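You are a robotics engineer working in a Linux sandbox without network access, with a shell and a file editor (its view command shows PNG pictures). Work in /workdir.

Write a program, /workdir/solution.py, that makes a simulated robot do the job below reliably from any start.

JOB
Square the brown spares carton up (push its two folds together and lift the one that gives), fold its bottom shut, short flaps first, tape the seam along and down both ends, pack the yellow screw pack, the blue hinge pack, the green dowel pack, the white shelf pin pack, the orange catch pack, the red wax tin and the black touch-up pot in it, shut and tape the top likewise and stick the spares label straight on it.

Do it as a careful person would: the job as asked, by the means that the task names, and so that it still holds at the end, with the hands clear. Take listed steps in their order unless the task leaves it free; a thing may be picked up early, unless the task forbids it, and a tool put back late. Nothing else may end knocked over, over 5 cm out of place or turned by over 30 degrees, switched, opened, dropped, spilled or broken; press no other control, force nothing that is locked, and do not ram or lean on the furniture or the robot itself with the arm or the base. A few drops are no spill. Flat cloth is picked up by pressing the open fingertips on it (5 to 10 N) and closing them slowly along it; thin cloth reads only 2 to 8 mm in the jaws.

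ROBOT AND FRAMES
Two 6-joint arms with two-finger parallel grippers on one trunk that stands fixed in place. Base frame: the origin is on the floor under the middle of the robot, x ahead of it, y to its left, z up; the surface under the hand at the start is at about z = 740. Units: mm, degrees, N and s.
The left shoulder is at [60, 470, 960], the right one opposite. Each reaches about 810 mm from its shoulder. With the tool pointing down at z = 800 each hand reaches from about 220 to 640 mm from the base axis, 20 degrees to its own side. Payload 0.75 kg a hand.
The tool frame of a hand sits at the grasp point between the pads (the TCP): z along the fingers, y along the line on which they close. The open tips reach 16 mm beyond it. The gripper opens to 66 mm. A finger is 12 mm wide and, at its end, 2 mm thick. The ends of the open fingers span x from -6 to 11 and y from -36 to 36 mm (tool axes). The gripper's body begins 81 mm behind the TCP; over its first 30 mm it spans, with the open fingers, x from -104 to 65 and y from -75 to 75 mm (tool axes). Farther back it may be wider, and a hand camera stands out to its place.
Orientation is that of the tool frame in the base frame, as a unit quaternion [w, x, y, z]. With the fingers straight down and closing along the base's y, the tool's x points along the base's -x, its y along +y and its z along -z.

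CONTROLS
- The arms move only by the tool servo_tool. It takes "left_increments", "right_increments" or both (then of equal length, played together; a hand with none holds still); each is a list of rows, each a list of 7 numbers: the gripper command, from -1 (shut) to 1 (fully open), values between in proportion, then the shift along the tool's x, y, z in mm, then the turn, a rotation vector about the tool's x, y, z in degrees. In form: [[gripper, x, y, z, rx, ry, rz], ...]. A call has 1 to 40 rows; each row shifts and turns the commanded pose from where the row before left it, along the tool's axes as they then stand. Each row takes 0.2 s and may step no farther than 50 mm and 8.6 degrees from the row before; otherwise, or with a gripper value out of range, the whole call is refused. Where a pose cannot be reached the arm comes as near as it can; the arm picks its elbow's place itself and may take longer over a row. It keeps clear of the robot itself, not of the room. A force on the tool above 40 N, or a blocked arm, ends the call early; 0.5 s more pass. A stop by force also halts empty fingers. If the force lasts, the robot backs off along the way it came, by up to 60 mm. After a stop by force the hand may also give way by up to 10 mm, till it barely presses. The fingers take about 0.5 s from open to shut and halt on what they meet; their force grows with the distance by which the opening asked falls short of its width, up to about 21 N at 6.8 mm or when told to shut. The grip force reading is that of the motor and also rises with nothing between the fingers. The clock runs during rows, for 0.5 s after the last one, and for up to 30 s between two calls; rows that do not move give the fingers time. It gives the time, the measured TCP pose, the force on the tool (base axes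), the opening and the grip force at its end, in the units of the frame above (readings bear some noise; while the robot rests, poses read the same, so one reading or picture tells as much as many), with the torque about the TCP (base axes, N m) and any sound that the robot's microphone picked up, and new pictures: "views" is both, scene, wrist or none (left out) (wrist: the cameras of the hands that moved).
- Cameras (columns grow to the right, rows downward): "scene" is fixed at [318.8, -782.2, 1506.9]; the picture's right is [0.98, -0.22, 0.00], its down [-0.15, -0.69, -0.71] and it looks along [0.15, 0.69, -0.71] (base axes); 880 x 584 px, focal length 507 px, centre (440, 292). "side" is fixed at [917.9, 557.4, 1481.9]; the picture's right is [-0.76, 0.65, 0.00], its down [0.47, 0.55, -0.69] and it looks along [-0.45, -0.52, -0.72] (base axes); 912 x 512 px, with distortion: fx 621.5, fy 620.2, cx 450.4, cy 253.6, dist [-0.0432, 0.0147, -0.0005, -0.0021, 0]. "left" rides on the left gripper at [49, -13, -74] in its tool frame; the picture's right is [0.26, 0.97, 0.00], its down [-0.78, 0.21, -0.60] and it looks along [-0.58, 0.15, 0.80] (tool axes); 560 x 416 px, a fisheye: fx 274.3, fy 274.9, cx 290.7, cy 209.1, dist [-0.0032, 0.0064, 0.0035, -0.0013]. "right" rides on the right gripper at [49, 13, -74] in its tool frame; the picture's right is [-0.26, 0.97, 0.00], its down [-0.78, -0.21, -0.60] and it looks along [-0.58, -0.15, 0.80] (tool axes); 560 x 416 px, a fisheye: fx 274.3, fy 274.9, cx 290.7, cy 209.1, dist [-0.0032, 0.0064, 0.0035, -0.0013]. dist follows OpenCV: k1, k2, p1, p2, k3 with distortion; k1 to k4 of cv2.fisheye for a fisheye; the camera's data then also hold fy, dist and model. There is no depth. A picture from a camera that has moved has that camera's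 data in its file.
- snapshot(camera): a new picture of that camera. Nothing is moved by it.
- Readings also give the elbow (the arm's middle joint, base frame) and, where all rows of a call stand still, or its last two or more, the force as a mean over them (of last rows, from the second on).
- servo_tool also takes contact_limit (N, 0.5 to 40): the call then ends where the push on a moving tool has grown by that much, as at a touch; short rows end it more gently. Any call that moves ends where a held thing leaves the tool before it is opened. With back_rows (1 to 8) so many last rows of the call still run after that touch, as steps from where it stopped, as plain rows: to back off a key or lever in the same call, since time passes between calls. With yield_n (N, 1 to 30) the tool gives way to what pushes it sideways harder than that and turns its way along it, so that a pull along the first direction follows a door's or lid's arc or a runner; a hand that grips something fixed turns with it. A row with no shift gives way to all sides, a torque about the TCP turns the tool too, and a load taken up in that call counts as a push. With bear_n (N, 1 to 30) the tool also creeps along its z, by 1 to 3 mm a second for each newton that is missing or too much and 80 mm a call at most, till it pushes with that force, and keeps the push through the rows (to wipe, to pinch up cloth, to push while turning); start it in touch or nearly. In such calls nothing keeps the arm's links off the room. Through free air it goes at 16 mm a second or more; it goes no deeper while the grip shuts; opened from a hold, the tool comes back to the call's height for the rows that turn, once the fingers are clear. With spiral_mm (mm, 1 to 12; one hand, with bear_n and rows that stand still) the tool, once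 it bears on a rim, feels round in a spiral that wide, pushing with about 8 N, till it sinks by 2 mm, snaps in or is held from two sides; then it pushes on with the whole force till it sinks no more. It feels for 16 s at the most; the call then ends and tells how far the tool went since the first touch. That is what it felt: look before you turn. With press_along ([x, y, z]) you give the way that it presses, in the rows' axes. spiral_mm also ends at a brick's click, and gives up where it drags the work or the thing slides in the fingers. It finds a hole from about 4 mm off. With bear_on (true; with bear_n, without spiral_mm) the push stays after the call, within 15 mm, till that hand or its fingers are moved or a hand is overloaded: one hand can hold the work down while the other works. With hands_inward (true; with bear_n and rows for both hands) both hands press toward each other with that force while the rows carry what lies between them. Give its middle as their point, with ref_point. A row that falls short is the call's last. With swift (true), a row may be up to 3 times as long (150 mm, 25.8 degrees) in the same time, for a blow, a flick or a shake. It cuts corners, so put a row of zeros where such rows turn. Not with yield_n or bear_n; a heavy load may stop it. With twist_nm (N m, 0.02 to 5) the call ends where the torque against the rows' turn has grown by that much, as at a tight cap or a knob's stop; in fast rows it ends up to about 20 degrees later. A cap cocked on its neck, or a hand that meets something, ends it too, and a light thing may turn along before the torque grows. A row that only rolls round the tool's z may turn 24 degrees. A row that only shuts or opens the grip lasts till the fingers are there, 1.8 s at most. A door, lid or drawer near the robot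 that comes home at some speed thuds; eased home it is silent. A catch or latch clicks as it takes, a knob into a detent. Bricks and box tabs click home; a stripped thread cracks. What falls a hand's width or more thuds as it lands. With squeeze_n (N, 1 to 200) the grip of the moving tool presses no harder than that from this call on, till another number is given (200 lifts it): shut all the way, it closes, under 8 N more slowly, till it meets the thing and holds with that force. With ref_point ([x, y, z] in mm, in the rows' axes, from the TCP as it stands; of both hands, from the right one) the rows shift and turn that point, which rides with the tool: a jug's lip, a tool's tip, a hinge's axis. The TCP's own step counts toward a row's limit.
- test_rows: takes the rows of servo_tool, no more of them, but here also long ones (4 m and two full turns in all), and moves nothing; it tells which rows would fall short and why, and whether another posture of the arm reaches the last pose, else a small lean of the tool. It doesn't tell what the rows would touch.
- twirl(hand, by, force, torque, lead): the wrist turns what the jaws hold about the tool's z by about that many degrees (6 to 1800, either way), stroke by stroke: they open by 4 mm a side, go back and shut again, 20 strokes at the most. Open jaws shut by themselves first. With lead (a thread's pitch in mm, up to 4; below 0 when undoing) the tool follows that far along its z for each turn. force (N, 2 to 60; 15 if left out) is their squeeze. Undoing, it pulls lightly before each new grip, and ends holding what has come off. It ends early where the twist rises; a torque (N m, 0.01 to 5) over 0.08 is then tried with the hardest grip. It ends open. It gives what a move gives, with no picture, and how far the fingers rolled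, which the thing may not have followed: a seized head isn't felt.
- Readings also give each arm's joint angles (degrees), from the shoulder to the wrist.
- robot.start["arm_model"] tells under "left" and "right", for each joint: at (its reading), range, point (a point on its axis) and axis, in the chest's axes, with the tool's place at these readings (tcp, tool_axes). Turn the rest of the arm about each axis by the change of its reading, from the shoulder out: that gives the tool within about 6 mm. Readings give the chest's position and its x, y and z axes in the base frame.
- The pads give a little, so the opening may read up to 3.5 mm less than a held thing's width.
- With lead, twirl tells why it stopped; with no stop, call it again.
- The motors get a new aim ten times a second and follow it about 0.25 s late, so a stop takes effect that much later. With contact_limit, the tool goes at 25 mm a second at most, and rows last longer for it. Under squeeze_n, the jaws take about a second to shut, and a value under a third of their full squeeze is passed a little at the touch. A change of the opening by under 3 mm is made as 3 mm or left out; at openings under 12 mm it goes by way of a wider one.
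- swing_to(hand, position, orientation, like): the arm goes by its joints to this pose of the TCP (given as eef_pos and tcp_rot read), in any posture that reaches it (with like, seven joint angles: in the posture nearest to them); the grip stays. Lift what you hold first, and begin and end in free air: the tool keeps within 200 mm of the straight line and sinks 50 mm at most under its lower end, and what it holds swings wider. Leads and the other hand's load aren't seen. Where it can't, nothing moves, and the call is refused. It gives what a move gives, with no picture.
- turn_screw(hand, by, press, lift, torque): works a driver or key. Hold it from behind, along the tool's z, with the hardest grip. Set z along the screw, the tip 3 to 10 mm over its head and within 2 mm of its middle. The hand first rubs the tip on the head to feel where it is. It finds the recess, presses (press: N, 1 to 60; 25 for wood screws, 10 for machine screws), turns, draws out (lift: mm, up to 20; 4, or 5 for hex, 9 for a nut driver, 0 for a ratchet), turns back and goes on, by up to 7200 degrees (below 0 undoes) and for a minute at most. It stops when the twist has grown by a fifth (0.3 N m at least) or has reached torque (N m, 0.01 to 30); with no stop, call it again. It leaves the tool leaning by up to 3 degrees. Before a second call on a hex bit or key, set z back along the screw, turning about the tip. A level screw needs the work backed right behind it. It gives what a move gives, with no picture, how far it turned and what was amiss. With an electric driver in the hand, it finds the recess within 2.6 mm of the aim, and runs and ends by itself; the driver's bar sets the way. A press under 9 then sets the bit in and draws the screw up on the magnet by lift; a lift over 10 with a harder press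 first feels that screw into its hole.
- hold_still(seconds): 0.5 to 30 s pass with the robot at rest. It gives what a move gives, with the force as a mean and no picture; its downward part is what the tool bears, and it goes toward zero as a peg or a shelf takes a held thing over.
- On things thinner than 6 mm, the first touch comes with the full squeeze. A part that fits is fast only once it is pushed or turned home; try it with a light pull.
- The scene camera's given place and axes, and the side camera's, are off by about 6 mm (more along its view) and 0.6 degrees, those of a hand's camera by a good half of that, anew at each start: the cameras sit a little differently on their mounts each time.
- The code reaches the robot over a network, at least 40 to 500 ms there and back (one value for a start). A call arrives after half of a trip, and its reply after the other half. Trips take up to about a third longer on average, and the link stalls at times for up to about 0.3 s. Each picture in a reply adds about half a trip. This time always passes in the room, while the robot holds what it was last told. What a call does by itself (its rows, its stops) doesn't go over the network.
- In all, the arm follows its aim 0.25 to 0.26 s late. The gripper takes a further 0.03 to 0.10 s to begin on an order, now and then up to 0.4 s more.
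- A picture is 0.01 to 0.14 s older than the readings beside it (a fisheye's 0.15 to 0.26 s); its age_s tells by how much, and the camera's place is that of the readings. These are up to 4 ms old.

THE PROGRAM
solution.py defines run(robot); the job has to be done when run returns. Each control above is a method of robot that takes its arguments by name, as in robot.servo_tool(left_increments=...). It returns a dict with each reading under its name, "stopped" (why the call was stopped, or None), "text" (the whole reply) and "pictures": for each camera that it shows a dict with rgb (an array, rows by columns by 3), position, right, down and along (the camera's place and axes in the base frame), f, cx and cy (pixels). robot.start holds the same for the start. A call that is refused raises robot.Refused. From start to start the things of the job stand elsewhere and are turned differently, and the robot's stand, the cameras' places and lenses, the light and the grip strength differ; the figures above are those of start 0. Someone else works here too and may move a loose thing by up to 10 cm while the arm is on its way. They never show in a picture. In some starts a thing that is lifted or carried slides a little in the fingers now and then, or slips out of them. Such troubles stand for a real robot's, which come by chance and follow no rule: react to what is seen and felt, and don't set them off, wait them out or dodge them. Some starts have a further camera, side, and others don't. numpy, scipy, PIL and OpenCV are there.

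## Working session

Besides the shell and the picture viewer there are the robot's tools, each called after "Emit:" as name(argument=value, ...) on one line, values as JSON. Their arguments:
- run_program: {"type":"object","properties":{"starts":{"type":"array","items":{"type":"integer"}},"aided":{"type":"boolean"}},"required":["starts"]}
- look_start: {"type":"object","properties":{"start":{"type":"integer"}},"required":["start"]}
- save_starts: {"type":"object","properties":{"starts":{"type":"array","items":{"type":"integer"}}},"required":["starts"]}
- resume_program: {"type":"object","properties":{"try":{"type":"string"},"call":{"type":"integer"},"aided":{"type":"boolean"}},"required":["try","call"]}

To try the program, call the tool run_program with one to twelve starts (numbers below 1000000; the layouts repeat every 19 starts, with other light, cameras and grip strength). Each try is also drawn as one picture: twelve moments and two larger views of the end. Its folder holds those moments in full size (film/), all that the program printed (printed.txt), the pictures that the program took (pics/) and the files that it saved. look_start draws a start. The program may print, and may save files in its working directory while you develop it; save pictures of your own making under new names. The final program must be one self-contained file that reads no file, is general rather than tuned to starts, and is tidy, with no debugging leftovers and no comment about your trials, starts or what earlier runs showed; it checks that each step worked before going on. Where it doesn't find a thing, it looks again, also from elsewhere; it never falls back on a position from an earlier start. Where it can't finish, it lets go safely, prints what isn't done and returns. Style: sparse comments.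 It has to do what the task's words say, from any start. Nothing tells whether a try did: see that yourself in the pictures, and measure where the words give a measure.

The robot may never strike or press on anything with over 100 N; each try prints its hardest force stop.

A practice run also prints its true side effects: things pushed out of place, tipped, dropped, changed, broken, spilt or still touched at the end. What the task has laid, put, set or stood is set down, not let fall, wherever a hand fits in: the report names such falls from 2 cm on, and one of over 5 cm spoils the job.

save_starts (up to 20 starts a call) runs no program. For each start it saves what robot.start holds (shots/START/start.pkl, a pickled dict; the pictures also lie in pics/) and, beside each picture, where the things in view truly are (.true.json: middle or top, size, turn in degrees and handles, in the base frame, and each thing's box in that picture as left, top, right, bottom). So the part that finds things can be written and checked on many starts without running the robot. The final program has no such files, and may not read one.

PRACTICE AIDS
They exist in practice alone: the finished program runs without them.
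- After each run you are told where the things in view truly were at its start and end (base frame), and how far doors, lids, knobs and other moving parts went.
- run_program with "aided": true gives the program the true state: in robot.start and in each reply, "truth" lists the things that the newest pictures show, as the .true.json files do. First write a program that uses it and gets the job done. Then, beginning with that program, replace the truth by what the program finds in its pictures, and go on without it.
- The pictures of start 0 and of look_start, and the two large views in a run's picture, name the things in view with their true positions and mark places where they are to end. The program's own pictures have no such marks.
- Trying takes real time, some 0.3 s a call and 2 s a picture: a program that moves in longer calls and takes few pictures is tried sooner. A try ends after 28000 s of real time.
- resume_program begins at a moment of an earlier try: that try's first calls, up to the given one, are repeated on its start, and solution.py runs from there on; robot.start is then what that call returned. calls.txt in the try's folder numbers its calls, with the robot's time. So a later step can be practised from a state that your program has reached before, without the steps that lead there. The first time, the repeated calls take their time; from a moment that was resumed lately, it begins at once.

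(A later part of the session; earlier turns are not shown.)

```bash
cd /workdir && cat p3_job.py
```

```text
# ---------------------------------------------------------------- handling the carton

def drag_flat(bot, C, goal):
    """Slides the flat carton with a fingertip of each hand."""
    def press(pose, up=0, force=0, pull=0):
        way = {}
        for h, spot in zip(HANDS, ((-40, -20, 12), (210, -20, 15))):
            R, path = tool(pose[2] + 90 + 25 * SIDE[h], 15), Place(goal, TABLE).at(*spot) - C.at(*spot)
            way[h] = (tip_at(Place(pose, TABLE + up).at(*spot), R), R, -1, pull * unit(path) - Z * force)
        return way
    approach(bot, C, press(C.pose, 140), press(C.pose, 60))
    bot.go(press(C.pose, 25), settle=1)
    bot.go(press(C.pose), press(C.pose, 0, 6), step=6)
    bot.go(*(press(p, 0, 6, 2.5) for p in steps(C.pose, goal, 8)), step=8, turn=2)
    bot.go(press(goal, 2), press(goal, 60), step=12)


def square_up(bot, C, deeper):
    """The left hand pins the lower flap's ledge, lightly or it would dig in; the right pushes the far fold in and lifts it."""
    RL = frame(-Z * cs(46) + C.b * sn(46), x=-C.a)

    def ledge(v, z, force=0):
        return tip_at(C.at(20, v, z), RL, -2), RL, -1, -Z * force

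    def fork(s, z, lean):
        R = frame(-Z * cs(lean) - C.a * sn(lean), x=-C.b)
        return tip_at(C.at(s, -40, z), R, -33), R, 1

    def arc(t):
        return fork(120 + 160 * cs(t) + CARD * sn(t), CARD + 160 * sn(t) - CARD * cs(t), min(14 + 0.6 * t, 50 + 0.1 * t))
    approach(bot, C, {'left': ledge(-148, 60), 'right': fork(296, 75, 14)})
    bot.go({'left': ledge(-146, 7), 'right': fork(297, 3.5, 14)}, step=12, settle=3)
    bot.move('left', ledge(-131, 6.5), ledge(-126, 4), ledge(-126, 3.5, 6), step=3)
    C = C.but((*C.at(0, 8, 0)[:2], C.yaw), 30, lying=True)
    bot.move('right', fork(284 - deeper, 3.5, 14), fork(282 - deeper, 20, 16), *map(arc, steps(8, 32, 8)), step=4)
    gives = fit(C.shape, C.x, (6, 6, 3, 4), shoot(bot, [*HANDS, *bot.fixed]))[1] > 0.33
    if gives:
        bot.move('right', *map(arc, steps(32, 138, 8)), step=8)
        bot.wait(15)
    bot.move('right', *map(arc, steps(138, 62, 8) if gives else steps(32, 0, 8)), step=10)
    bot.move('left', ledge(-134, 4), ledge(-146, 12), step=4)
    bot.go({'left': ledge(-150, 35), 'right': bot.shifted('right', vec(0, -12, 30))},
           {'left': (vec(290, C.o[1], 860),), 'right': bot.shifted('right', vec(0, -50, 110))}, {'left': (vec(280, C.o[1] + 10, 990),)})
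    check(gives, 'the fold did not give')
    return C.but(lying=True)


def stand_up(bot, C, pose):
    """Takes the lying carton by the two short flaps that face the robot and stands it with them up."""
    def pinch(c, yaw, pitch, depth=15, grip=-1, slant=0):
        Rc = rot(Z, yaw) @ rot(X, -pitch)
        R = frame(Rc @ vec(0, cs(15), -sn(15)), y=-Rc[:, 0])
        return {h: (c + Rc @ vec(SIDE[h] * LONG + slant, depth - 133.5, 30), R, grip) for h in HANDS}
    c, slant, rim = C.at(0, 0, 88.5), 117 * cs(C.shear), RIM[C.end]
    out = pinch(c, C.yaw, 0, -26, 1, slant)
    approach(bot, C, {h: (p + vec(-10, -40 * SIDE[h], 140), R, 1) for h, (p, R, _) in out.items()})
    bot.go(out, settle=1)
    bot.go(pinch(c, C.yaw, 0, 15, 1, slant), step=10)
    bot.jaws(HANDS, -1, squeeze_n=200)
    check(min(arm.width for arm in bot.arm.values()) > 1.2, 'a short flap was missed')
    keys = np.array([[*c, C.yaw, 0], [*c + 25 * Z, C.yaw, 0], [c[0] - 15, c[1] / 2, 915, -90, 30],
                     [410, 0, 917, -90, 60], [*pose[:2], 900, -90, 90], [*pose[:2], rim - 28, pose[2], 90], [*pose[:2], rim - 51, pose[2], 90]])
    way = [k for a, b in zip(keys, keys[1:]) for k in steps(a, b, 10)]
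    bot.convey(*(pinch(k[:3], *k[3:]) for k in (keys[0], *way)), step=12, turn=4, hold=2)
    bot.jaws(HANDS, 0)
    bot.go(pinch(keys[-1, :3], pose[2], 90, -35, 0), step=12)


def fold_short(bot, B):
    """Bends both short flaps past flat, so that they stay nearly shut."""
    def push(t, out=0, up=0, bent=0):
        way = {}
        for h in HANDS:
            o = B.a * SIDE[h]
            along, face = Z * cs(t) - o * sn(t), o * cs(t) + Z * sn(t)
            R = frame(-Z * cs(20) - o * sn(20), x=-o)
            p = B.o + o * (LONG + out) + Z * (up - 4) + 66 * along + 1.7 * face
            way[h] = (tip_at(p - R[:, 0] * 6 * cs(np.clip(t, 0, 90)), R), R, 0.6, -face * 3.5 * bent)
        return way
    start, most = min(*B.short, 20), 133 if B.end == 'top' else 138
    approach(bot, B, push(start, 25 - start / 4, 75))
    bot.go(push(start, 16 - start / 3), settle=1)
    bot.go(*(push(t, bent=min(1, (t - start) / 25)) for t in np.r_[start, steps(start, most, 10)]), step=10)
    bot.wait(15)
    bot.go(*(push(t) for t in steps(most, 50, 12)), push(45, up=75), step=15)


def spread(bot, B, short):
    """Bends a pair of top flaps outward, to make room for the hand."""
    def push(t, inside=0, up=0, force=0):
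        way = {}
        for h in HANDS:
            o = SIDE[h] * (B.a if short else -B.b)
            along, face = Z * cs(t) + o * sn(t), Z * sn(t) - o * cs(t)
            R = frame(-Z * cs(12) - B.a * SIDE[h] * sn(12), x=-o) if short else tool(B.yaw + 90 + 90 * SIDE[h], 35)
            p = B.o + o * ((LONG if short else WIDE) - inside) + Z * (up - 4 * short) + 66 * along + (3 + 7 * cs(t)) * face
            way[h] = (tip_at(p, R), R, 0.6 if short else -1, -face * force)
        return way
    approach(bot, B, push(0, 15, 70))
    bot.go(push(0, 15), settle=1)
    bot.go(*(push(t, force=(3 if short else 5) * min(1, t / 25)) for t in np.r_[0, steps(0, 88, 8)]), step=8, hold=15)
    bot.go(*(push(t) for t in steps(88, 25, 12)), push(25, up=70), step=15)


def carry(bot, B, pose):
    """Lifts the carton by its two long flaps, first raising them if they are splayed, and sets it down at another pose."""
    weight, splayed = 8 if B.end == 'top' else 1.3, 50 * (min(B.long) < -30)

    def pinch(pose, up=0, grip=-1, force=0, out=0, bent=splayed > 0):
        P, way = Place(pose, B.o[2]), {}
        for h, lean in zip(HANDS, (30, 14)):
            a, o = P.a * SIDE[h], -P.b * SIDE[h]
            way[h] = (P.o + a * 28 + o * (WIDE + out) + Z * (74 + up), frame(-Z * cs(lean) - a * sn(lean), x=a), grip, Z * force / 2 - o * 4 * bent)
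        return way

    def arc(pose, t, clear=0, up=0):
        return pinch(pose, FLAP * (cs(t) - 1) + up, 1, 0, max(0, FLAP * sn(t) - 30 + clear), np.clip((splayed - t) / 35, 0, 1))
    approach(bot, B, arc(B.pose, splayed, 18, 70))
    bot.go(arc(B.pose, splayed, 18), step=12, settle=1)
    if splayed:
        bot.go(*(arc(B.pose, t) for t in np.linspace(splayed, 20, 6)), pinch(B.pose, 0, 1), step=8)
    bot.jaws(HANDS, -1, squeeze_n=200)
    check(min(arm.width for arm in bot.arm.values()) > 1.2, 'a long flap was missed')
    bot.convey(pinch(B.pose), *(pinch(p, 12, force=weight) for p in (B.pose, *steps(B.pose, pose, 10))), step=10, turn=4)
    bot.go(pinch(pose), step=4, settle=1, tol=2)
    bot.jaws(HANDS, 1)
    bot.go(*(arc(pose, t) for t in np.linspace(0, splayed, 6)), arc(pose, splayed, 12, 60), step=12)


def fold_long(bot, B):
    """Pushes both long flaps shut, then holds them with the two fingers of the left hand."""
    tools = {'left': tool(B.yaw - 45, 38), 'right': tool(B.yaw + 90, 30)}

    def push(t, out=0, up=0, force=0):
        way = {}
        for h, R in tools.items():
            o = -B.b * SIDE[h]
            along, face = Z * cs(t) - o * sn(t), o * cs(t) + Z * sn(t)
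            p = B.o + o * (WIDE + out) + Z * up + 56 * along + (3 + 3 * cs(t)) * face
            way[h] = (tip_at(p, R), R, -1, -face * force)
        return way
    start = min(*B.long, 55) - 12
    approach(bot, B, push(start, max(0, 16 - start * 0.7), 80))
    bot.go(push(start, max(0, 8 - start * 0.7)), settle=1)
    stages = [start, *(t for t in (30, 55, 78) if t > start)]
    for a, z in zip(stages, stages[1:]):
        bot.go(*(push(t, force=6.5 * np.clip((t - start - 12) / 20, 0, 1)) for t in steps(a, z, 6)), step=6, settle=2, tol=2.5)
    bot.go(push(84, force=7), push(90, force=11), step=6)
    bot.wait(12)
    bot.left.trim *= 0
    bot.move('left', push(90)['left'], push(70, up=70)['left'], hold_shut(B, 8, 95))
    bot.move('left', hold_shut(B, 8, 66), settle=1)
    bot.move('left', hold_shut(B, 0, 30, 3), hold_shut(B, 0, 4, 10), step=6)
    bot.right.trim *= 0
    bot.go({'right': push(90)['right'], 'left': hold_shut(B, 0, 4, 20)}, {'right': push(90, up=25)['right']},
           {'right': push(90, 50, 110)['right']})


def hold_shut(B, v, z, force=0):
    R = tool(B.yaw - 20, 38)
    return tip_at(B.at(-68, v, z), R), R, 1, -Z * force


def squeeze(c, yaw, roll=0, tilt=0, force=0, out=0, grip=1):
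    """Fingertips on both end walls, on the line through c. They only grip when nearly head-on."""
    Rc, way = rot(Z, yaw) @ rot(X, -roll), {}
    for h in HANDS:
        n, w = -SIDE[h] * Rc[:, 0], Rc[:, 2]
        R = frame(n * cs(tilt) - w * sn(tilt), x=-n * sn(tilt) - w * cs(tilt))
        way[h] = (tip_at(c - n * (LONG + 3 + out), R), R, grip, n * force)
    return way


def slide(bot, B, pose):
    """Turns the carton between the hands, pushes it lengthwise to the pose and turns it again."""
    def hold(k, tilt=60, force=0, out=0, up=0):
        return squeeze(vec(k[0], k[1], B.o[2] - 40 + up), k[2], 0, tilt, force, out)
    course = np.clip(-90 + wrap(heading(pose - B.pose) + 90, 180), -108, -50)
    end = B.pose[:2] + vec(cs(course), sn(course)) * (pose[1] - B.pose[1]) / sn(course)
    keys = np.array([B.pose, [*B.pose[:2], course], [*end, course], [*end, pose[2]]])
    approach(bot, B, hold(keys[0], 75, out=25, up=90))
    bot.go(hold(keys[0], out=22), hold(keys[0], out=2), step=10)
    for a, b in zip(keys, keys[1:]):
        bot.go(hold(a, force=6), *(hold(k, force=6) for k in steps(a, b, 8)), step=8, turn=4)
    bot.go(hold(keys[-1], out=2), hold(keys[-1], out=25), hold(keys[-1], 75, out=30, up=90), step=12)


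def lay_down(bot, B, pose):
    """Lifts the taped carton and lays it on its side, the open end toward the robot."""
    def hold(k, force=8, out=0, tilt=0):
        return squeeze(k[:3], k[3], k[4] + 20, tilt, force, out, 0.4)
    c, end = B.at(0, -50, -50), vec(*pose[:2], TABLE + WIDE + 51)
    keys = np.array([[*c, B.yaw, 0], [*c + 30 * Z, B.yaw, 0], [*(c + end)[:2] / 2, 935, -90, 45], [*end + 30 * Z, -90, 90], [*end, -90, 90]])
    approach(bot, B, hold(keys[0], 0, 30, 8), step=15)
    bot.go(hold(keys[0], 0, 10, 5), step=15, settle=1)
    bot.go(hold(keys[0], 0), hold(keys[0]), step=3)
    bot.convey(hold(keys[0]), *(hold(k) for a, b in zip(keys, keys[1:]) for k in steps(a, b, 10)), step=10, turn=4)
    bot.go(hold(keys[-1], 0), hold(keys[-1], 0, 25), step=6)
    bot.go(hold(keys[-1] + vec(-30, 0, 110, 0, 0), 0, 45))


# ---------------------------------------------------------------- the tape gun

ROLLER, GUN_MASS_AT, GUN_WEIGHT = vec(235, -31, 0), vec(120, 8, -3), 4.5  # from the middle of the handle
SPLAY = 38  # angle between the fingers and the handle while the gun hangs


class Gun:
    """Where the gun lies and where it belongs, and how it sits in the jaws: the grip point in its own frame, its angle to the fingers."""

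    def __init__(self, place, arm):
        self.place, self.home, self.roll_offset = place, None, arm.offset[5]

    def hand(self, roller, yaw, lean=0, push=NO_FORCE):
        """The waypoint that puts the roller there and presses with push; the gun twists in the jaws under load."""
        G = rot(Z, yaw) @ rot(Y, 90) @ rot(Z, lean)
        p = roller + G @ (self.grip - ROLLER)
        moment = (np.cross(roller - p, push) + np.cross(G @ (GUN_MASS_AT - self.grip), Z * GUN_WEIGHT)) / 1000
        R = rot(G[:, 2], 7.5 * np.tanh(moment @ G[:, 2] / 0.55)) @ frame(G @ vec(cs(self.splay), 0, -sn(self.splay)), y=-G[:, 1])
        return p + G[:, 1] * 2.5 * (push @ G[:, 1]), R, -1, np.r_[push + Z * GUN_WEIGHT, moment]

    def on(self, B, a, z, lean=0, along=0, up=0, v=0):
        """The roller at a place on the carton, the lean changed as far as the reach requires."""
        ways = [self.hand(B.at(a, v, z), B.yaw - 90, lean + k, B.a * along + Z * up) for k in (range(16) if a > 0 else range(0, -6, -1))]
        return next((w for w in ways if stretch('right', *w[:2]) < 588), ways[-1])

    def resting(self, pitch, lean, x):
        """The waypoint with the nose on the board and the handle raised, canted or swung to keep the wrist off its stop."""
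        rise, raised = 258 * sn(pitch) - 12 * sn(pitch) ** 2 + 29 * (cs(pitch) - 1), min(1, pitch / 40)
        for k in np.arange(0, 20, 0.5):
            p = self.place.at(x, 240 * cs(pitch) * sn(k * raised), rise)
            R = rot(self.place.a, k * (raised - 1)) @ tool(self.place.yaw - k * raised, lean, 180)
            if -170 < ik('right', p, R)[5] - self.roll_offset < 0:
                break
        return p, R, -1, Z * min(pitch / 6, 2 + pitch / 45)

    def way_to(self, B):
        turns = np.linspace(self.place.yaw - 20, B.yaw - 90, 6)
        spots = np.linspace(vec(370, -380, 1100), vec(430, -370, 1100), 6)
        return [(p, tool(yaw, 16 - self.splay, 180), -1, Z * GUN_WEIGHT) for p, yaw in zip(spots, turns)] + [self.on(B, 185, 865 - B.o[2])]


def take_gun(bot, gun):
    """Grips the handle from above and lifts it, so that the gun pivots nose down in the jaws."""
    G = gun.place = see_gun(bot, gun.place)
    R = gun.resting(0, 6, 0)[1]
    bot.move('right', (G.at(0, 20, 150), tool(G.yaw - 25, 10, 180), 0.7), (G.at(0, 0, 45), rot(Z, -5) @ R), settle=1)
    confirm(bot, 'tape gun', lying_gun, G.pose, ['right', *bot.fixed])
    bot.move('right', (G.o, R), step=10, settle=1)
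    bot.jaws(['right'], -1)
    check(18 < bot.right.width < 28, 'the tape gun was missed')
    gun.home, gun.grip, gun.splay, gun.spot = gun.home or G, vec(-13, 0, -9), SPLAY, (185, -50, 0)
    back = (370 - G.o[0]) / G.a[0]
    way = [gun.resting(p, min(6, 90 - SPLAY - p), back * p / 74) for p in steps(0, 74, 8)]
    way = (G.o, R), *way, (way[-1][0] + 70 * Z, rot(Z, -5) @ way[-1][1], -1, Z * GUN_WEIGHT)
    bot.convey(*({'right': w} for w in way), step=10, turn=3)


def put_gun(bot, B, gun):
    """Takes the left hand away, brings the gun back over the carton from wherever it is, and lays it down."""
    a, z, lean = gun.spot[:3]
    if z < 10:
        a = np.sign(a) * max(abs(a), 165)
        bot.move('right', gun.on(B, a, z + 4, min(lean, 30)), step=5, turn=3, hold=2)
    bot.move('left', (bot.left.aim[0], None, None, NO_FORCE), bot.shifted('left', 65 * Z), (B.at(-20, 200, 110),), REST['left'])
    if a < 150:
        bot.move('right', gun.on(B, a, 45, 5), gun.on(B, max(a, -20), 45, 0, v=-60), gun.on(B, 170, 45, 0, v=-130), step=20, turn=5)
    G = gun.place = gun.home
    way = [gun.resting(p, 6 + p / 8, 250 * (1 - cs(p))) for p in np.linspace(56, 0, 8)]
    bot.move('right', *gun.way_to(B)[::-1], (way[0][0] + 80 * Z, rot(Z, -5) @ way[0][1]), step=20, turn=5)
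    bot.move('right', *way, (G.at(0, 0, -3),), step=10, turn=3, hold=2)
    bot.jaws(['right'], 0.7)
    bot.move('right', (G.at(0, 0, 45), rot(Z, -5) @ way[-1][1]), (G.at(0, 20, 150), tool(G.yaw - 25, 10, 180)), step=15)


def steady(B, z, force=0):
    R = tool(B.yaw - 40, 42)
    return tip_at(B.at(15, 62, z), R), R, -1, -Z * force


def see_grip(bot, gun):
    """Measures how the gun sits in the jaws."""
    def model(x):
        G = bot.right.R @ frame(vec(cs(x[2]), 0, -sn(x[2])), y=-Y) @ rot(Z, x[3])
        return gun_shape(bot.right.p - G @ vec(x[0], 0, x[1]), G)
    x, _ = fit(model, (gun.grip[0], gun.grip[2], gun.splay, 0), (5, 4, 5, 4), shoot(bot, ['right', *bot.fixed]))
    gun.grip, gun.splay = vec(x[0], 0, x[1]), x[2]


def tape(bot, B, gun):
    """Starts the tape on the far end wall, rolls it along the seam and cuts it on the near one. Corners are taken in the air."""
    def roll(*spots, step=5, **options):
        gun.spot = spots[0]
        bot.move('right', *(gun.on(B, *s) for s in spots), step=step, turn=3, hold=2, **options)
        gun.spot = spots[-1]

    def bear(a, z, lean, push):
        """Presses the roller on an end wall till the load pries the jaws, and tells where that was."""
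        free = bot.right.width
        roll((a, z, lean), (a, z, lean, push))
        for _ in range(4):
            if bot.right.width < free + 0.8:
                a += 4 * np.sign(push)
                roll((a, z, lean, push))
        return a
    low = -44 if B.end == 'top' else -58
    bot.move('right', *gun.way_to(B), step=20, turn=5)
    for push in (3, 4, 5):
        roll((160, low, 3), step=10, settle=1)
        see_grip(bot, gun)
        roll((148, low, 3), step=10, settle=1)
        bot.heard = []
        gun.splay -= 2
        a = bear(135, low, 3, -push)
        roll((a, low + 10, 3, -push, 1))
        roll((a, low + 20, 4, -push, 1))
        roll((a, -12, 5, -push, 1))
        roll((a + 5, -10, 5))
        if 'rip' in bot.heard:
            break
    check('rip' in bot.heard, 'the tape did not stick')
    roll((a + 9, 6, 7))
    see_grip(bot, gun)
    roll((a - 1, 23, 7), (a - 30, 23, 2), settle=1)
    roll((a - 30, 14, 0), (a - 30, 14, 0, 0, -7))
    check(bot.right.miss[2] > -8, 'the roller missed the top of the carton')
    roll((a - 42, 14, -1, -1.2, -7), (0, 14, -4, -1.2, -7))
    bot.move('left', hold_shut(B, 0, 4), hold_shut(B, 0, 50), (B.at(-100, 200, 110),))
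    roll((-85, 14, -6, -1.2, -7))
    bot.move('left', (B.at(-20, 200, 110), steady(B, 0)[1], -1), steady(B, 50))
    bot.move('left', steady(B, 3), steady(B, 3, 12), step=8)
    roll((-106, 14, -6, -1.2, -7))
    roll((-112, 14, -6, 0, -2), (-116, 24, -6))
    see_grip(bot, gun)
    roll((-130, 24, 18), (-142, 16, 34))
    roll((-152, 0, 46), (-154, -24, 53))
    a, low = bear(-134, -18, 53, 3), -45 if B.end == 'top' else -61
    roll((a, -30, 53, 3, -1))
    roll((a, low, 53, 3, -1))
    roll((a, low, 45, 3, 0))
    roll((a, low, 35, 2, 0))


# ---------------------------------------------------------------- the spares and the label

# place in the carton, low things where the short flaps dip in; lean of the hand; grip off the middle
BERTHS = {'yellow screw pack': ((-4, -33, 0), 25, 0), 'blue hinge pack': ((-71, 33, 0), -10, 18),
          'green dowel pack': ((12, 33, 0), 25, 0), 'white shelf pin pack': ((-80, -33, 0), -10, 12),
          'orange catch pack': ((76, -33, 0), 28, -12), 'red wax tin': ((82, 33, 0), 28, 0),
          'black touch-up pot': ((-4, -30, 35), 25, 0)}


def grasp(name, P):
    (length, width, height), (_, lean, off) = SPARES[name][0], BERTHS[name]
    G = rot(Z, (-90 if length == width else -90 + wrap(P.yaw + 90, 180)) + 180 * (lean < 0))
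    return P.o + G @ vec(off, 0, height - 1), G @ tool(0, lean)


def pack(bot, B, name, P):
    """Takes one of the spares from the place P and sets it down in the carton."""
    (_, width, height), ((a, b, z), lean, off), (p, R) = SPARES[name][0], BERTHS[name], grasp(name, P)
    bot.move('left', (p + 45 * Z, R, 1), settle=2)
    confirm(bot, name, lambda x: spare_shape(x, name), (*P.pose, P.o[2]), ['left'])
    bot.move('left', (p, R), step=12, settle=1, tol=2)
    bot.jaws(['left'], -1, squeeze_n=12)
    check(abs(bot.left.width - width + 1) < 5, f'the {name} was missed')
    lift = (p, R), (p + 30 * Z, R), (np.r_[p[:2], 918 + height], R)
    cant = 0 if z else 16 * np.sign(b)
    G = B.R @ rot(X, cant)
    q, R = B.at(a, b, FLOOR - B.o[2] + z + 2 + width / 2 * abs(sn(cant))) + G @ vec(off, 0, height - 1), G @ tool(0, lean)
    over = np.r_[(q - B.R @ vec(a / 4, b / 3, 0))[:2], 918 + height], R
    bot.convey(*({'left': w} for w in (*lift, over)), step=20)
    bot.move('left', (q + 45 * Z, R), step=15, settle=2)
    bot.move('left', (q, R), step=8, settle=1)
    check(abs(bot.left.width - width + 1) < 5, f'the {name} slipped')
    bot.jaws(['left'], min(1, (width + 12) / 33 - 1))
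    bot.move('left', (q - R[:, 2] * 25,), over, step=20)


def inside(bot, B, name):
    """Looks whether one of the spares lies in the carton."""
    views = []
    for post in above('left', B.o):
        withdraw(bot, post)
        views += shoot(bot, ['left'])
    x, agree = search(lambda x: spare_shape(x, name), (*B.pose, FLOOR), views, 110, 90 * ('pack' in name))
    DBG.update(inside=agree)
    return agree > 0.55 and (np.abs((x[:2] - B.o[:2]) @ B.R[:2, :2]) < (LONG, WIDE)).all()


def nip(P, x, z=0, grip=-1, y=0):
    """The right hand reaching in low, one finger over the other."""
    R = frame(P.a * cs(30) - Z * sn(30), x=-P.b)
    return tip_at(P.at(x, y, z), R), R, grip


def dab(P, x, y, z, force=0):
    R = tool(P.yaw - 90, 20)
    return tip_at(P.at(x, y, z), R), R, -1, -Z * force


def take_label(bot, L):
    """Nips the end that stands out of the feeder and peels the label off; the wrist has to flip over for that."""
    bot.move('right', (L.at(-75, 0, 95), tool(0, 15, 90), 0))
    bot.flip('right', *nip(L, -75, 65)[:2], True)
    bot.move('right', nip(L, -75, 6, 0), step=15, settle=2)
    confirm(bot, 'label', label_shape, (*L.pose, L.o[2]), ['right', *bot.fixed])
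    bot.move('right', nip(L, -44, 0, 0), step=6, settle=2)
    bot.jaws(['right'], -1)
    bot.move('right', nip(L, -46, 10), nip(L, -50, 40), step=4)
    bot.move('right', nip(L, -50, 65), step=10)
    check(bot.right.width > 0.1, 'the label was missed')


def lay_label(bot, L, P):
    """The label hangs from the fingers: its free end lands first, and the left hand pins it while the right lets go."""
    bot.move('right', nip(L, -50, 100, y=20), nip(L, -50, 120, y=120), nip(P, -30, 110, y=-200), nip(P, -15, 95), step=15, settle=2)
    for x, z in ((-15, 75), (-22, 60), (-30, 45), (-38, 28), (-43, 12), (-44, 6)):
        bot.move('right', nip(P, x, z), step=5, settle=1)
    bot.move('left', dab(P, 0, 190, 110), dab(P, 20, 30, 70), dab(P, 20, 0, 15), settle=1)
    bot.move('left', dab(P, 20, 0, 1), dab(P, 20, 0, 1, 6), step=4)
    bot.move('right', nip(P, -44, 11, -0.55), hold=4)
    bot.move('right', nip(P, -66, 11, -0.55), nip(P, -80, 14, -0.55), step=3)
    bot.move('right', nip(P, -80, 70, -0.55), nip(P, -30, 100, y=-200), step=15)
    bot.move('left', dab(P, 20, 0, 1), dab(P, 20, 0, 15), step=6)


def press_label(bot, P):
    """Dabs the label down all over; wiping would drag the carton along."""
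    for y, way in ((-9, -1), (9, 1), (27, -1), (-27, 1)):
        bot.move('left', *(dab(P, x * way, y, *at) for x in np.linspace(-48, 48, 6) for at in ((12,), (1, 3), (1, 6), (1, 3), (12,))), step=20)
```

```bash
cd /workdir && cat runs/065_start0/notes.txt | cut -c1-190
```

```text
 135 cal [-0.1 -0.1 -0.   1.2  0.2  2.1] [ 1.7  0.  -0.1 -3.9 -1.6 -2.7] [-1.5  1.4  0.3 -0.1  0.1 -0.4] ['scene', 'side'] like 0.68 cpu 66
 167 label 437 -503 0 824 | e 1 -1 0 0 | 0.98 0.84
 173 flat carto 405 19 -95 2 0 0 0 0 | e 0 -1 0 0 0 0 0 0 | 0.83 0.67
 173 work [476.  41. -94.] inset 0.0 taping [ 358. -133.  -29.]
 184 MARK 0 look_around
 190 confirm carton 0.79 0.82 18
 213 flat carto 479 41 -95 2 0 0 0 0 | e 0 -1 0 0 0 0 0 0 | 0.84 0.73
 224 confirm carton 0.90 0.83 45
 294 carton 492 48 -96 93 1 0 1 -5 | e 4 1 0 0 -1 0 0 -3 | 0.90 0.46
 302 MARK 1 square
 310 confirm carton 0.84 0.86 16
 344 carton 366 1 -89 90 3 2 -3 -1 | e 0 1 0 1 2 1 -2 0 | 0.96 0.50
 350 MARK 2 stand
 359 confirm carton 0.97 0.97 0
 403 carton 367 1 -89 89 84 84 -3 -1 | e 0 1 0 0 -1 -1 -2 1 | 0.90 0.58
 412 MARK 3 short_flaps
 416 confirm carton 0.71 0.76 25
 447 carton 359 -136 -29 90 85 84 2 1 | e 1 -1 -1 1 -1 -1 1 0 | 0.83 0.50
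 453 MARK 4 to_taping
 456 confirm carton 0.81 0.88 11
 512 carton 362 -128 -31 91 90 90 88 88 | e -2 1 0 2 0 0 -3 -2 | 0.89 0.60
 526 tape gun 345 -385 2 | e 0 -1 0 | 0.78 0.83
 536 confirm tape gun 0.54 0.53 5
 568 grip [-8.1 -6.8] 36.4 [-10.2  -6.7  37.2  -0.3] 21.8
 587 grip [-9.4 -9. ] 31.7 [-11.8  -8.1  32.1   0.1] 21.8 rrr
 623 grip [-9.9 -8.6] 32.4 [-12.2  -8.4  32.4  -1.8] 21.9 rrrrrrrrrr
 708 carton 361 -132 -31 91 90 90 87 79 | e 0 -1 0 0 0 0 -3 -11 | 0.83 0.51 rrrrrrrrrrrrs
 716 taped True n6:53 56 n24:53 56 n6:30 30
 719 MARK 5 seal
 723 confirm carton 0.85 0.88 3
 753 carton 432 1 -90 91 90 90 86 86 | e 1 0 0 0 0 0 -4 -5 | 0.95 0.55
 763 confirm carton 0.87 0.93 50
 796 carton 488 4 -88 88 0 0 -1 0 | e 0 4 0 -2 0 0 -1 0 | 0.96 0.42
 802 MARK 6 turn_over
 811 confirm carton 0.92 0.92 0
 849 carton 365 -26 -90 90 0 3 4 0 | e -1 -2 0 0 0 2 3 0 | 0.96 0.55
 855 MARK 7 stand
 863 confirm carton 0.90 0.91 3
 892 carton 366 -24 -89 90 -48 -51 6 1 | e 0 1 0 0 0 0 5 0 | 0.96 0.60
 902 confirm carton 0.79 0.67 31
 927 carton 365 -26 -91 90 -48 -51 -54 -50 | e 0 0 0 0 0 1 -55 1 | 0.95 0.59
 935 MARK 8 spread
 953 yellow scr 389 249 -69 748 | e 1 1 0 -1 | 0.71 0.64
 959 confirm yellow scr 0.88 0.88 2
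 988 MARK 9 yellow
 997 blue hinge 355 333 -75 749 | e 1 1 0 0 | 0.83 0.87
1003 confirm blue hinge 0.91 0.91 2
1042 MARK 10 blue h
1047 green dowe 462 262 -77 747 | e 0 0 0 -2 | 0.77 0.63
1053 confirm green dowe 0.80 0.81 5
1081 MARK 11 green 
1092 white shel 431 358 -66 751 | e 1 1 0 2 | 0.95 0.58
1098 confirm white shel 0.97 0.95 2
1132 MARK 12 white 
1136 orange cat 538 289 -70 750 | e 0 1 0 1 | 0.86 0.77
1142 confirm orange cat 0.82 0.82 2
1175 MARK 13 orange
1181 red wax ti 512 380 -90 742 | e 1 -4 0 -7 | 0.88 0.88
1187 confirm red wax ti 0.83 0.87 5
1220 MARK 14 red wa
1225 black touc 613 315 -90 745 | e 1 -3 0 -4 | 0.87 0.64
1232 confirm black touc 0.89 0.89 2
1264 MARK 15 black 
1268 carton 363 -26 -91 90 -48 -51 -53 -50 | e 0 1 0 -1 0 0 -54 1 | 0.94 0.55
1274 MARK 16 look_again
1282 confirm carton 0.87 0.88 3
1330 carton 364 -25 -91 90 82 83 -54 -50 | e 0 1 0 0 0 0 1 1 | 0.91 0.60
1338 MARK 17 short_flaps
1342 confirm carton 0.83 0.79 11
1378 carton 360 -130 -27 91 82 83 -15 -21 | e 0 1 -1 0 0 0 0 -2 | 0.83 0.63
1384 MARK 18 to_taping
1387 confirm carton 0.82 0.85 9
1445 carton 341 -134 -22 90 90 90 91 91 | e 0 0 0 0 -4 -4 0 0 | 0.88 0.66
1457 tape gun 353 -384 1 | e -1 -1 -1 | 0.81 0.82
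1467 confirm tape gun 0.60 0.56 6
1501 grip [-9.  -6.7] 38.8 [-10.1  -8.5  38.3  -0.7] 21.8
1521 grip [-10.7  -9. ] 33.8 [-12.   -9.   34.    0.5] 21.8 rrr
1557 grip [-10.8  -9.8] 34.5 [-12.5  -8.6  35.3  -1.6] 21.9 rrrrrrrrrr
1641 carton 342 -134 -22 90 90 90 87 77 | e 0 0 0 0 -1 -1 -3 -13 | 0.85 0.57 rrrrrrrrrrrrsrs
1648 taped True n6:26 27 n24:50 52 n6:22 23
1652 MARK 19 seal
1656 label 437 -502 0 824 | e 1 0 0 0 | 0.98 0.77
1671 confirm label 0.90 0.90 2
1742 MARK 20 fetch_label
1784 carton 340 -131 -22 91 91 92 88 76 | e 0 0 -1 1 1 2 -2 -14 | 0.80 0.58
1794 label 354 -93 -22 845 | e 1 0 -1 0 | 0.95 0.86
1800 MARK 21 press_label
```

```bash
cd /workdir && for s in 2 3 5 6 8; do echo == $s; grep -B1 -A1 -E "TROUBLE|NOTFOUND" runs/065_start$s/notes.txt | cut -c1-230; done; echo; grep -h "confirm" runs/065_start*/notes.txt | awk '$3=="carton"{print $4,$5,$6}' | awk '{d=$2-$1; if ($3>=14) printf "%.2f/%.2f/%d ", $1,$2,$3}'
```

```text
== 2
 368 confirm carton 0.68 0.79 74
 368 TROUBLE (4, 'to_taping') Stuck('the carton has moved') [('approach', "confirm(bot, 'carton', C.shape, C.x, (*HANDS, *bot.fixed))"), ('confirm', 'try: _confirm(bot,what,model,x,cameras)'), ('confirm', "check(norm(y[:2] - x[:2]
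 383 carton 366 -2 -88 88 84 84 -1 1 | e 4 -3 -1 0 -1 -2 -2 1 | 0.88 0.57
== 3
 417 confirm carton 0.72 0.84 113
 417 TROUBLE (4, 'to_taping') Stuck('the carton has moved') [('approach', "confirm(bot, 'carton', C.shape, C.x, (*HANDS, *bot.fixed))"), ('confirm', 'try: _confirm(bot,what,model,x,cameras)'), ('confirm', "check(norm(y[:2] - x[:2]
 437 carton 367 2 -89 89 84 84 -2 1 | e 1 -1 0 0 -1 -1 -2 1 | 0.90 0.61
--
1724 confirm label 0.90 0.93 7
1740 TROUBLE (20, 'fetch_label') Stuck('the label was missed') [('fetch_label', 'take_label(self.bot, self.label)'), ('take_label', "check(bot.right.width > 0.1, 'the label was missed')")] miss [-1.6 -2.8  0.9] [0.9 0.3 1.3]
1765 carton 353 -131 -27 91 83 83 76 90 | e 1 -2 0 2 -7 -7 -14 0 | 0.73 0.57
1765 NOTFOUND label 0.73 0.57
1765 NOTFOUND label 0.73 0.57
1765 TROUBLE (20, 'fetch_label') Stuck('the right hand cannot reach [ 313. -118. 1029.]') [('find', 'withdraw(bot, post)'), ('withdraw', 'bot.go({h: (np.r_[bot.arm[h].aim[0][:2], max(bot.arm[h].aim['), ('plan', "check(margin(q) >=
1791 carton 352 -131 -28 92 87 81 76 103 | e 1 -1 -1 2 -3 -9 -14 13 | 0.73 0.57
1808 NOTFOUND label 0.71 0.37
1818 NOTFOUND label 0.77 0.20
1818 TROUBLE (20, 'fetch_label') Stuck('the label was not found') [('see_label', "return Place(find(bot, 'label', label_shape, (*L.pose, L.o[2"), ('find', 'try: x=_find(bot,what,model,guess,spread,posts,cameras,*a,**'), ('find', "
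1835 carton 352 -131 -28 92 83 82 77 104 | e 1 -1 -1 2 -7 -8 -14 13 | 0.73 0.58
1852 NOTFOUND label 0.77 0.24
1858 label 315 -39 0 845 | e 23 48 85 0 | 0.75 0.42
== 5
 408 confirm carton 0.57 0.76 37
 408 TROUBLE (4, 'to_taping') Stuck('the carton has moved') [('approach', "confirm(bot, 'carton', C.shape, C.x, (*HANDS, *bot.fixed))"), ('confirm', 'try: _confirm(bot,what,model,x,cameras)'), ('confirm', "check(norm(y[:2] - x[:2]
 428 carton 362 -3 -87 88 84 84 1 0 | e 1 -1 0 -1 -1 -1 1 0 | 0.88 0.65
--
 778 confirm carton 0.62 0.91 50
 778 TROUBLE (6, 'turn_over') Stuck('the carton has moved') [('approach', "confirm(bot, 'carton', C.shape, C.x, (*HANDS, *bot.fixed))"), ('confirm', 'try: _confirm(bot,what,model,x,cameras)'), ('confirm', "check(norm(y[:2] - x[:2]
 818 carton 473 0 -91 88 83 90 86 89 | e 2 -2 0 -1 -7 0 -4 -1 | 0.96 0.60
 833 confirm carton 0.62 0.91 50
 833 TROUBLE (6, 'turn_over') Stuck('the carton has moved') [('approach', "confirm(bot, 'carton', C.shape, C.x, (*HANDS, *bot.fixed))"), ('confirm', 'try: _confirm(bot,what,model,x,cameras)'), ('confirm', "check(norm(y[:2] - x[:2]
 874 carton 474 -1 -91 88 83 83 87 70 | e 3 -3 0 -1 -7 -7 -3 -20 | 0.96 0.56
 890 confirm carton 0.62 0.90 50
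 890 TROUBLE (6, 'turn_over') Stuck('the carton has moved') [('approach', "confirm(bot, 'carton', C.shape, C.x, (*HANDS, *bot.fixed))"), ('confirm', 'try: _confirm(bot,what,model,x,cameras)'), ('confirm', "check(norm(y[:2] - x[:2]
 931 carton 473 0 -91 88 76 82 86 88 | e 2 -2 0 -1 -14 -8 -5 -2 | 0.96 0.57
--
1083 confirm carton 0.69 0.81 53
1083 TROUBLE (8, 'spread') Stuck('the carton has moved') [('approach', "confirm(bot, 'carton', C.shape, C.x, (*HANDS, *bot.fixed))"), ('confirm', 'try: _confirm(bot,what,model,x,cameras)'), ('confirm', "check(norm(y[:2] - x[:2]) <
1111 carton 362 -26 -91 89 -48 -48 1 1 | e 1 -2 0 -1 0 1 0 0 | 0.95 0.57
--
1307 confirm white shel 0.18 0.96 94
1307 TROUBLE (12, 'white ') Stuck('the white shelf pin pack has moved') [('pack', 'confirm(bot, name, lambda x: spare_shape(x, name), (*P.pose,'), ('confirm', 'try: _confirm(bot,what,model,x,cameras)'), ('confirm', "check(norm(y[:
1336 carton 361 -27 -92 90 -48 -48 -50 -52 | e 1 -4 0 1 0 1 -52 0 | 0.95 0.64
--
1929 confirm label 0.88 0.90 8
1944 TROUBLE (20, 'fetch_label') Stuck('the label was missed') [('fetch_label', 'take_label(self.bot, self.label)'), ('take_label', "check(bot.right.width > 0.1, 'the label was missed')")] miss [-1.   0.5  5.3] [-0.2 -2.5  2.1]
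1966 carton 353 -132 -29 91 90 83 78 86 | e 2 -2 -1 1 0 -7 -13 -4 | 0.77 0.62
1966 NOTFOUND label 0.77 0.62
1966 NOTFOUND label 0.77 0.62
1966 TROUBLE (20, 'fetch_label') Stuck('the right hand cannot reach [ 313. -119. 1030.]') [('find', 'withdraw(bot, post)'), ('withdraw', 'bot.go({h: (np.r_[bot.arm[h].aim[0][:2], max(bot.arm[h].aim['), ('plan', "check(margin(q) >=
1991 carton 353 -132 -28 91 89 80 78 75 | e 2 -2 0 1 -1 -10 -13 -15 | 0.71 0.63
2008 NOTFOUND label 0.47 0.17
2014 label 303 -33 -2 845 | e 15 54 83 0 | 0.74 0.41
== 6
1598 confirm label 0.91 0.92 7
1613 TROUBLE (20, 'fetch_label') Stuck('the label was missed') [('fetch_label', 'take_label(self.bot, self.label)'), ('take_label', "check(bot.right.width > 0.1, 'the label was missed')")] miss [-0.3 -3.3  0.2] [ 1.6 -1.   1.3]
1626 NOTFOUND carton 0.98 0.61
1626 NOTFOUND carton 0.98 0.61
1626 TROUBLE (20, 'fetch_label') Stuck('the carton was not found') [('review', "raise Stuck('the carton was not found')")] miss [ 0.5 -1.  -4.5] [-0.2 -1.9  2.3]
1649 NOTFOUND carton 0.98 0.61
1649 NOTFOUND carton 0.98 0.61
1649 TROUBLE (20, 'fetch_label') Stuck('the carton was not found') [('review', "raise Stuck('the carton was not found')")] miss [-0.5 -0.3 -1.7] [-0.4  0.4  3.9]
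1656 NOTFOUND carton 0.98 0.61
1656 NOTFOUND carton 0.98 0.61
1656 TROUBLE (20, 'fetch_label') Stuck('the carton was not found') [('review', "raise Stuck('the carton was not found')")] miss [-0.8 -0.3 -2.6] [0.5 0.8 5.8]
== 8
 738 confirm carton 0.75 0.92 50
 738 TROUBLE (6, 'turn_over') Stuck('the carton has moved') [('approach', "confirm(bot, 'carton', C.shape, C.x, (*HANDS, *bot.fixed))"), ('confirm', 'try: _confirm(bot,what,model,x,cameras)'), ('confirm', "check(norm(y[:2] - x[:2]
 778 carton 391 1 -88 89 90 90 89 86 | e 2 4 1 -1 0 0 -1 -4 | 0.83 0.44
 792 confirm carton 0.75 0.87 45
 792 TROUBLE (6, 'turn_over') Stuck('the carton has moved') [('approach', "confirm(bot, 'carton', C.shape, C.x, (*HANDS, *bot.fixed))"), ('confirm', 'try: _confirm(bot,what,model,x,cameras)'), ('confirm', "check(norm(y[:2] - x[:2]
 832 carton 391 2 -88 89 90 90 88 86 | e 2 4 1 -1 0 0 -2 -4 | 0.94 0.47
 846 confirm carton 0.76 0.86 50
 846 TROUBLE (6, 'turn_over') Stuck('the carton has moved') [('approach', "confirm(bot, 'carton', C.shape, C.x, (*HANDS, *bot.fixed))"), ('confirm', 'try: _confirm(bot,what,model,x,cameras)'), ('confirm', "check(norm(y[:2] - x[:2]
 886 carton 391 1 -89 89 90 90 88 87 | e 2 4 0 -1 0 0 -2 -3 | 0.95 0.49
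 900 confirm carton 0.75 0.86 50
 900 TROUBLE (6, 'turn_over') Stuck('the carton has moved') [('approach', "confirm(bot, 'carton', C.shape, C.x, (*HANDS, *bot.fixed))"), ('confirm', 'try: _confirm(bot,what,model,x,cameras)'), ('confirm', "check(norm(y[:2] - x[:2]

0.79/0.82/18 0.90/0.83/45 0.84/0.86/16 0.71/0.76/25 0.87/0.93/50 0.79/0.67/31 0.84/0.77/53 0.75/0.71/54 0.68/0.79/74 0.69/0.68/25 0.86/0.85/28 0.78/0.86/14 0.80/0.47/15 0.67/0.74/18 0.78/0.73/41 0.72/0.84/113 0.76/0.82/115 0.86/0.87/48 0.82/0.83/29 0.81/0.75/25 0.78/0.82/18 0.80/0.71/34 0.57/0.76/37 0.62/0.91/50 0.62/0.91/50 0.62/0.90/50 0.88/0.66/66 0.81/0.86/19 0.69/0.81/53 0.82/0.81/56 0.79/0.42/23 0.85/0.82/21 0.82/0.78/37 0.89/0.92/50 0.89/0.89/14 0.87/0.77/20 0.84/0.54/29 0.92/0.87/56 0.47/0.53/54 0.62/0.68/50 0.66/0.74/114 0.85/0.85/15 0.75/0.92/50 0.75/0.87/45 0.76/0.86/50 0.75/0.86/50 
```

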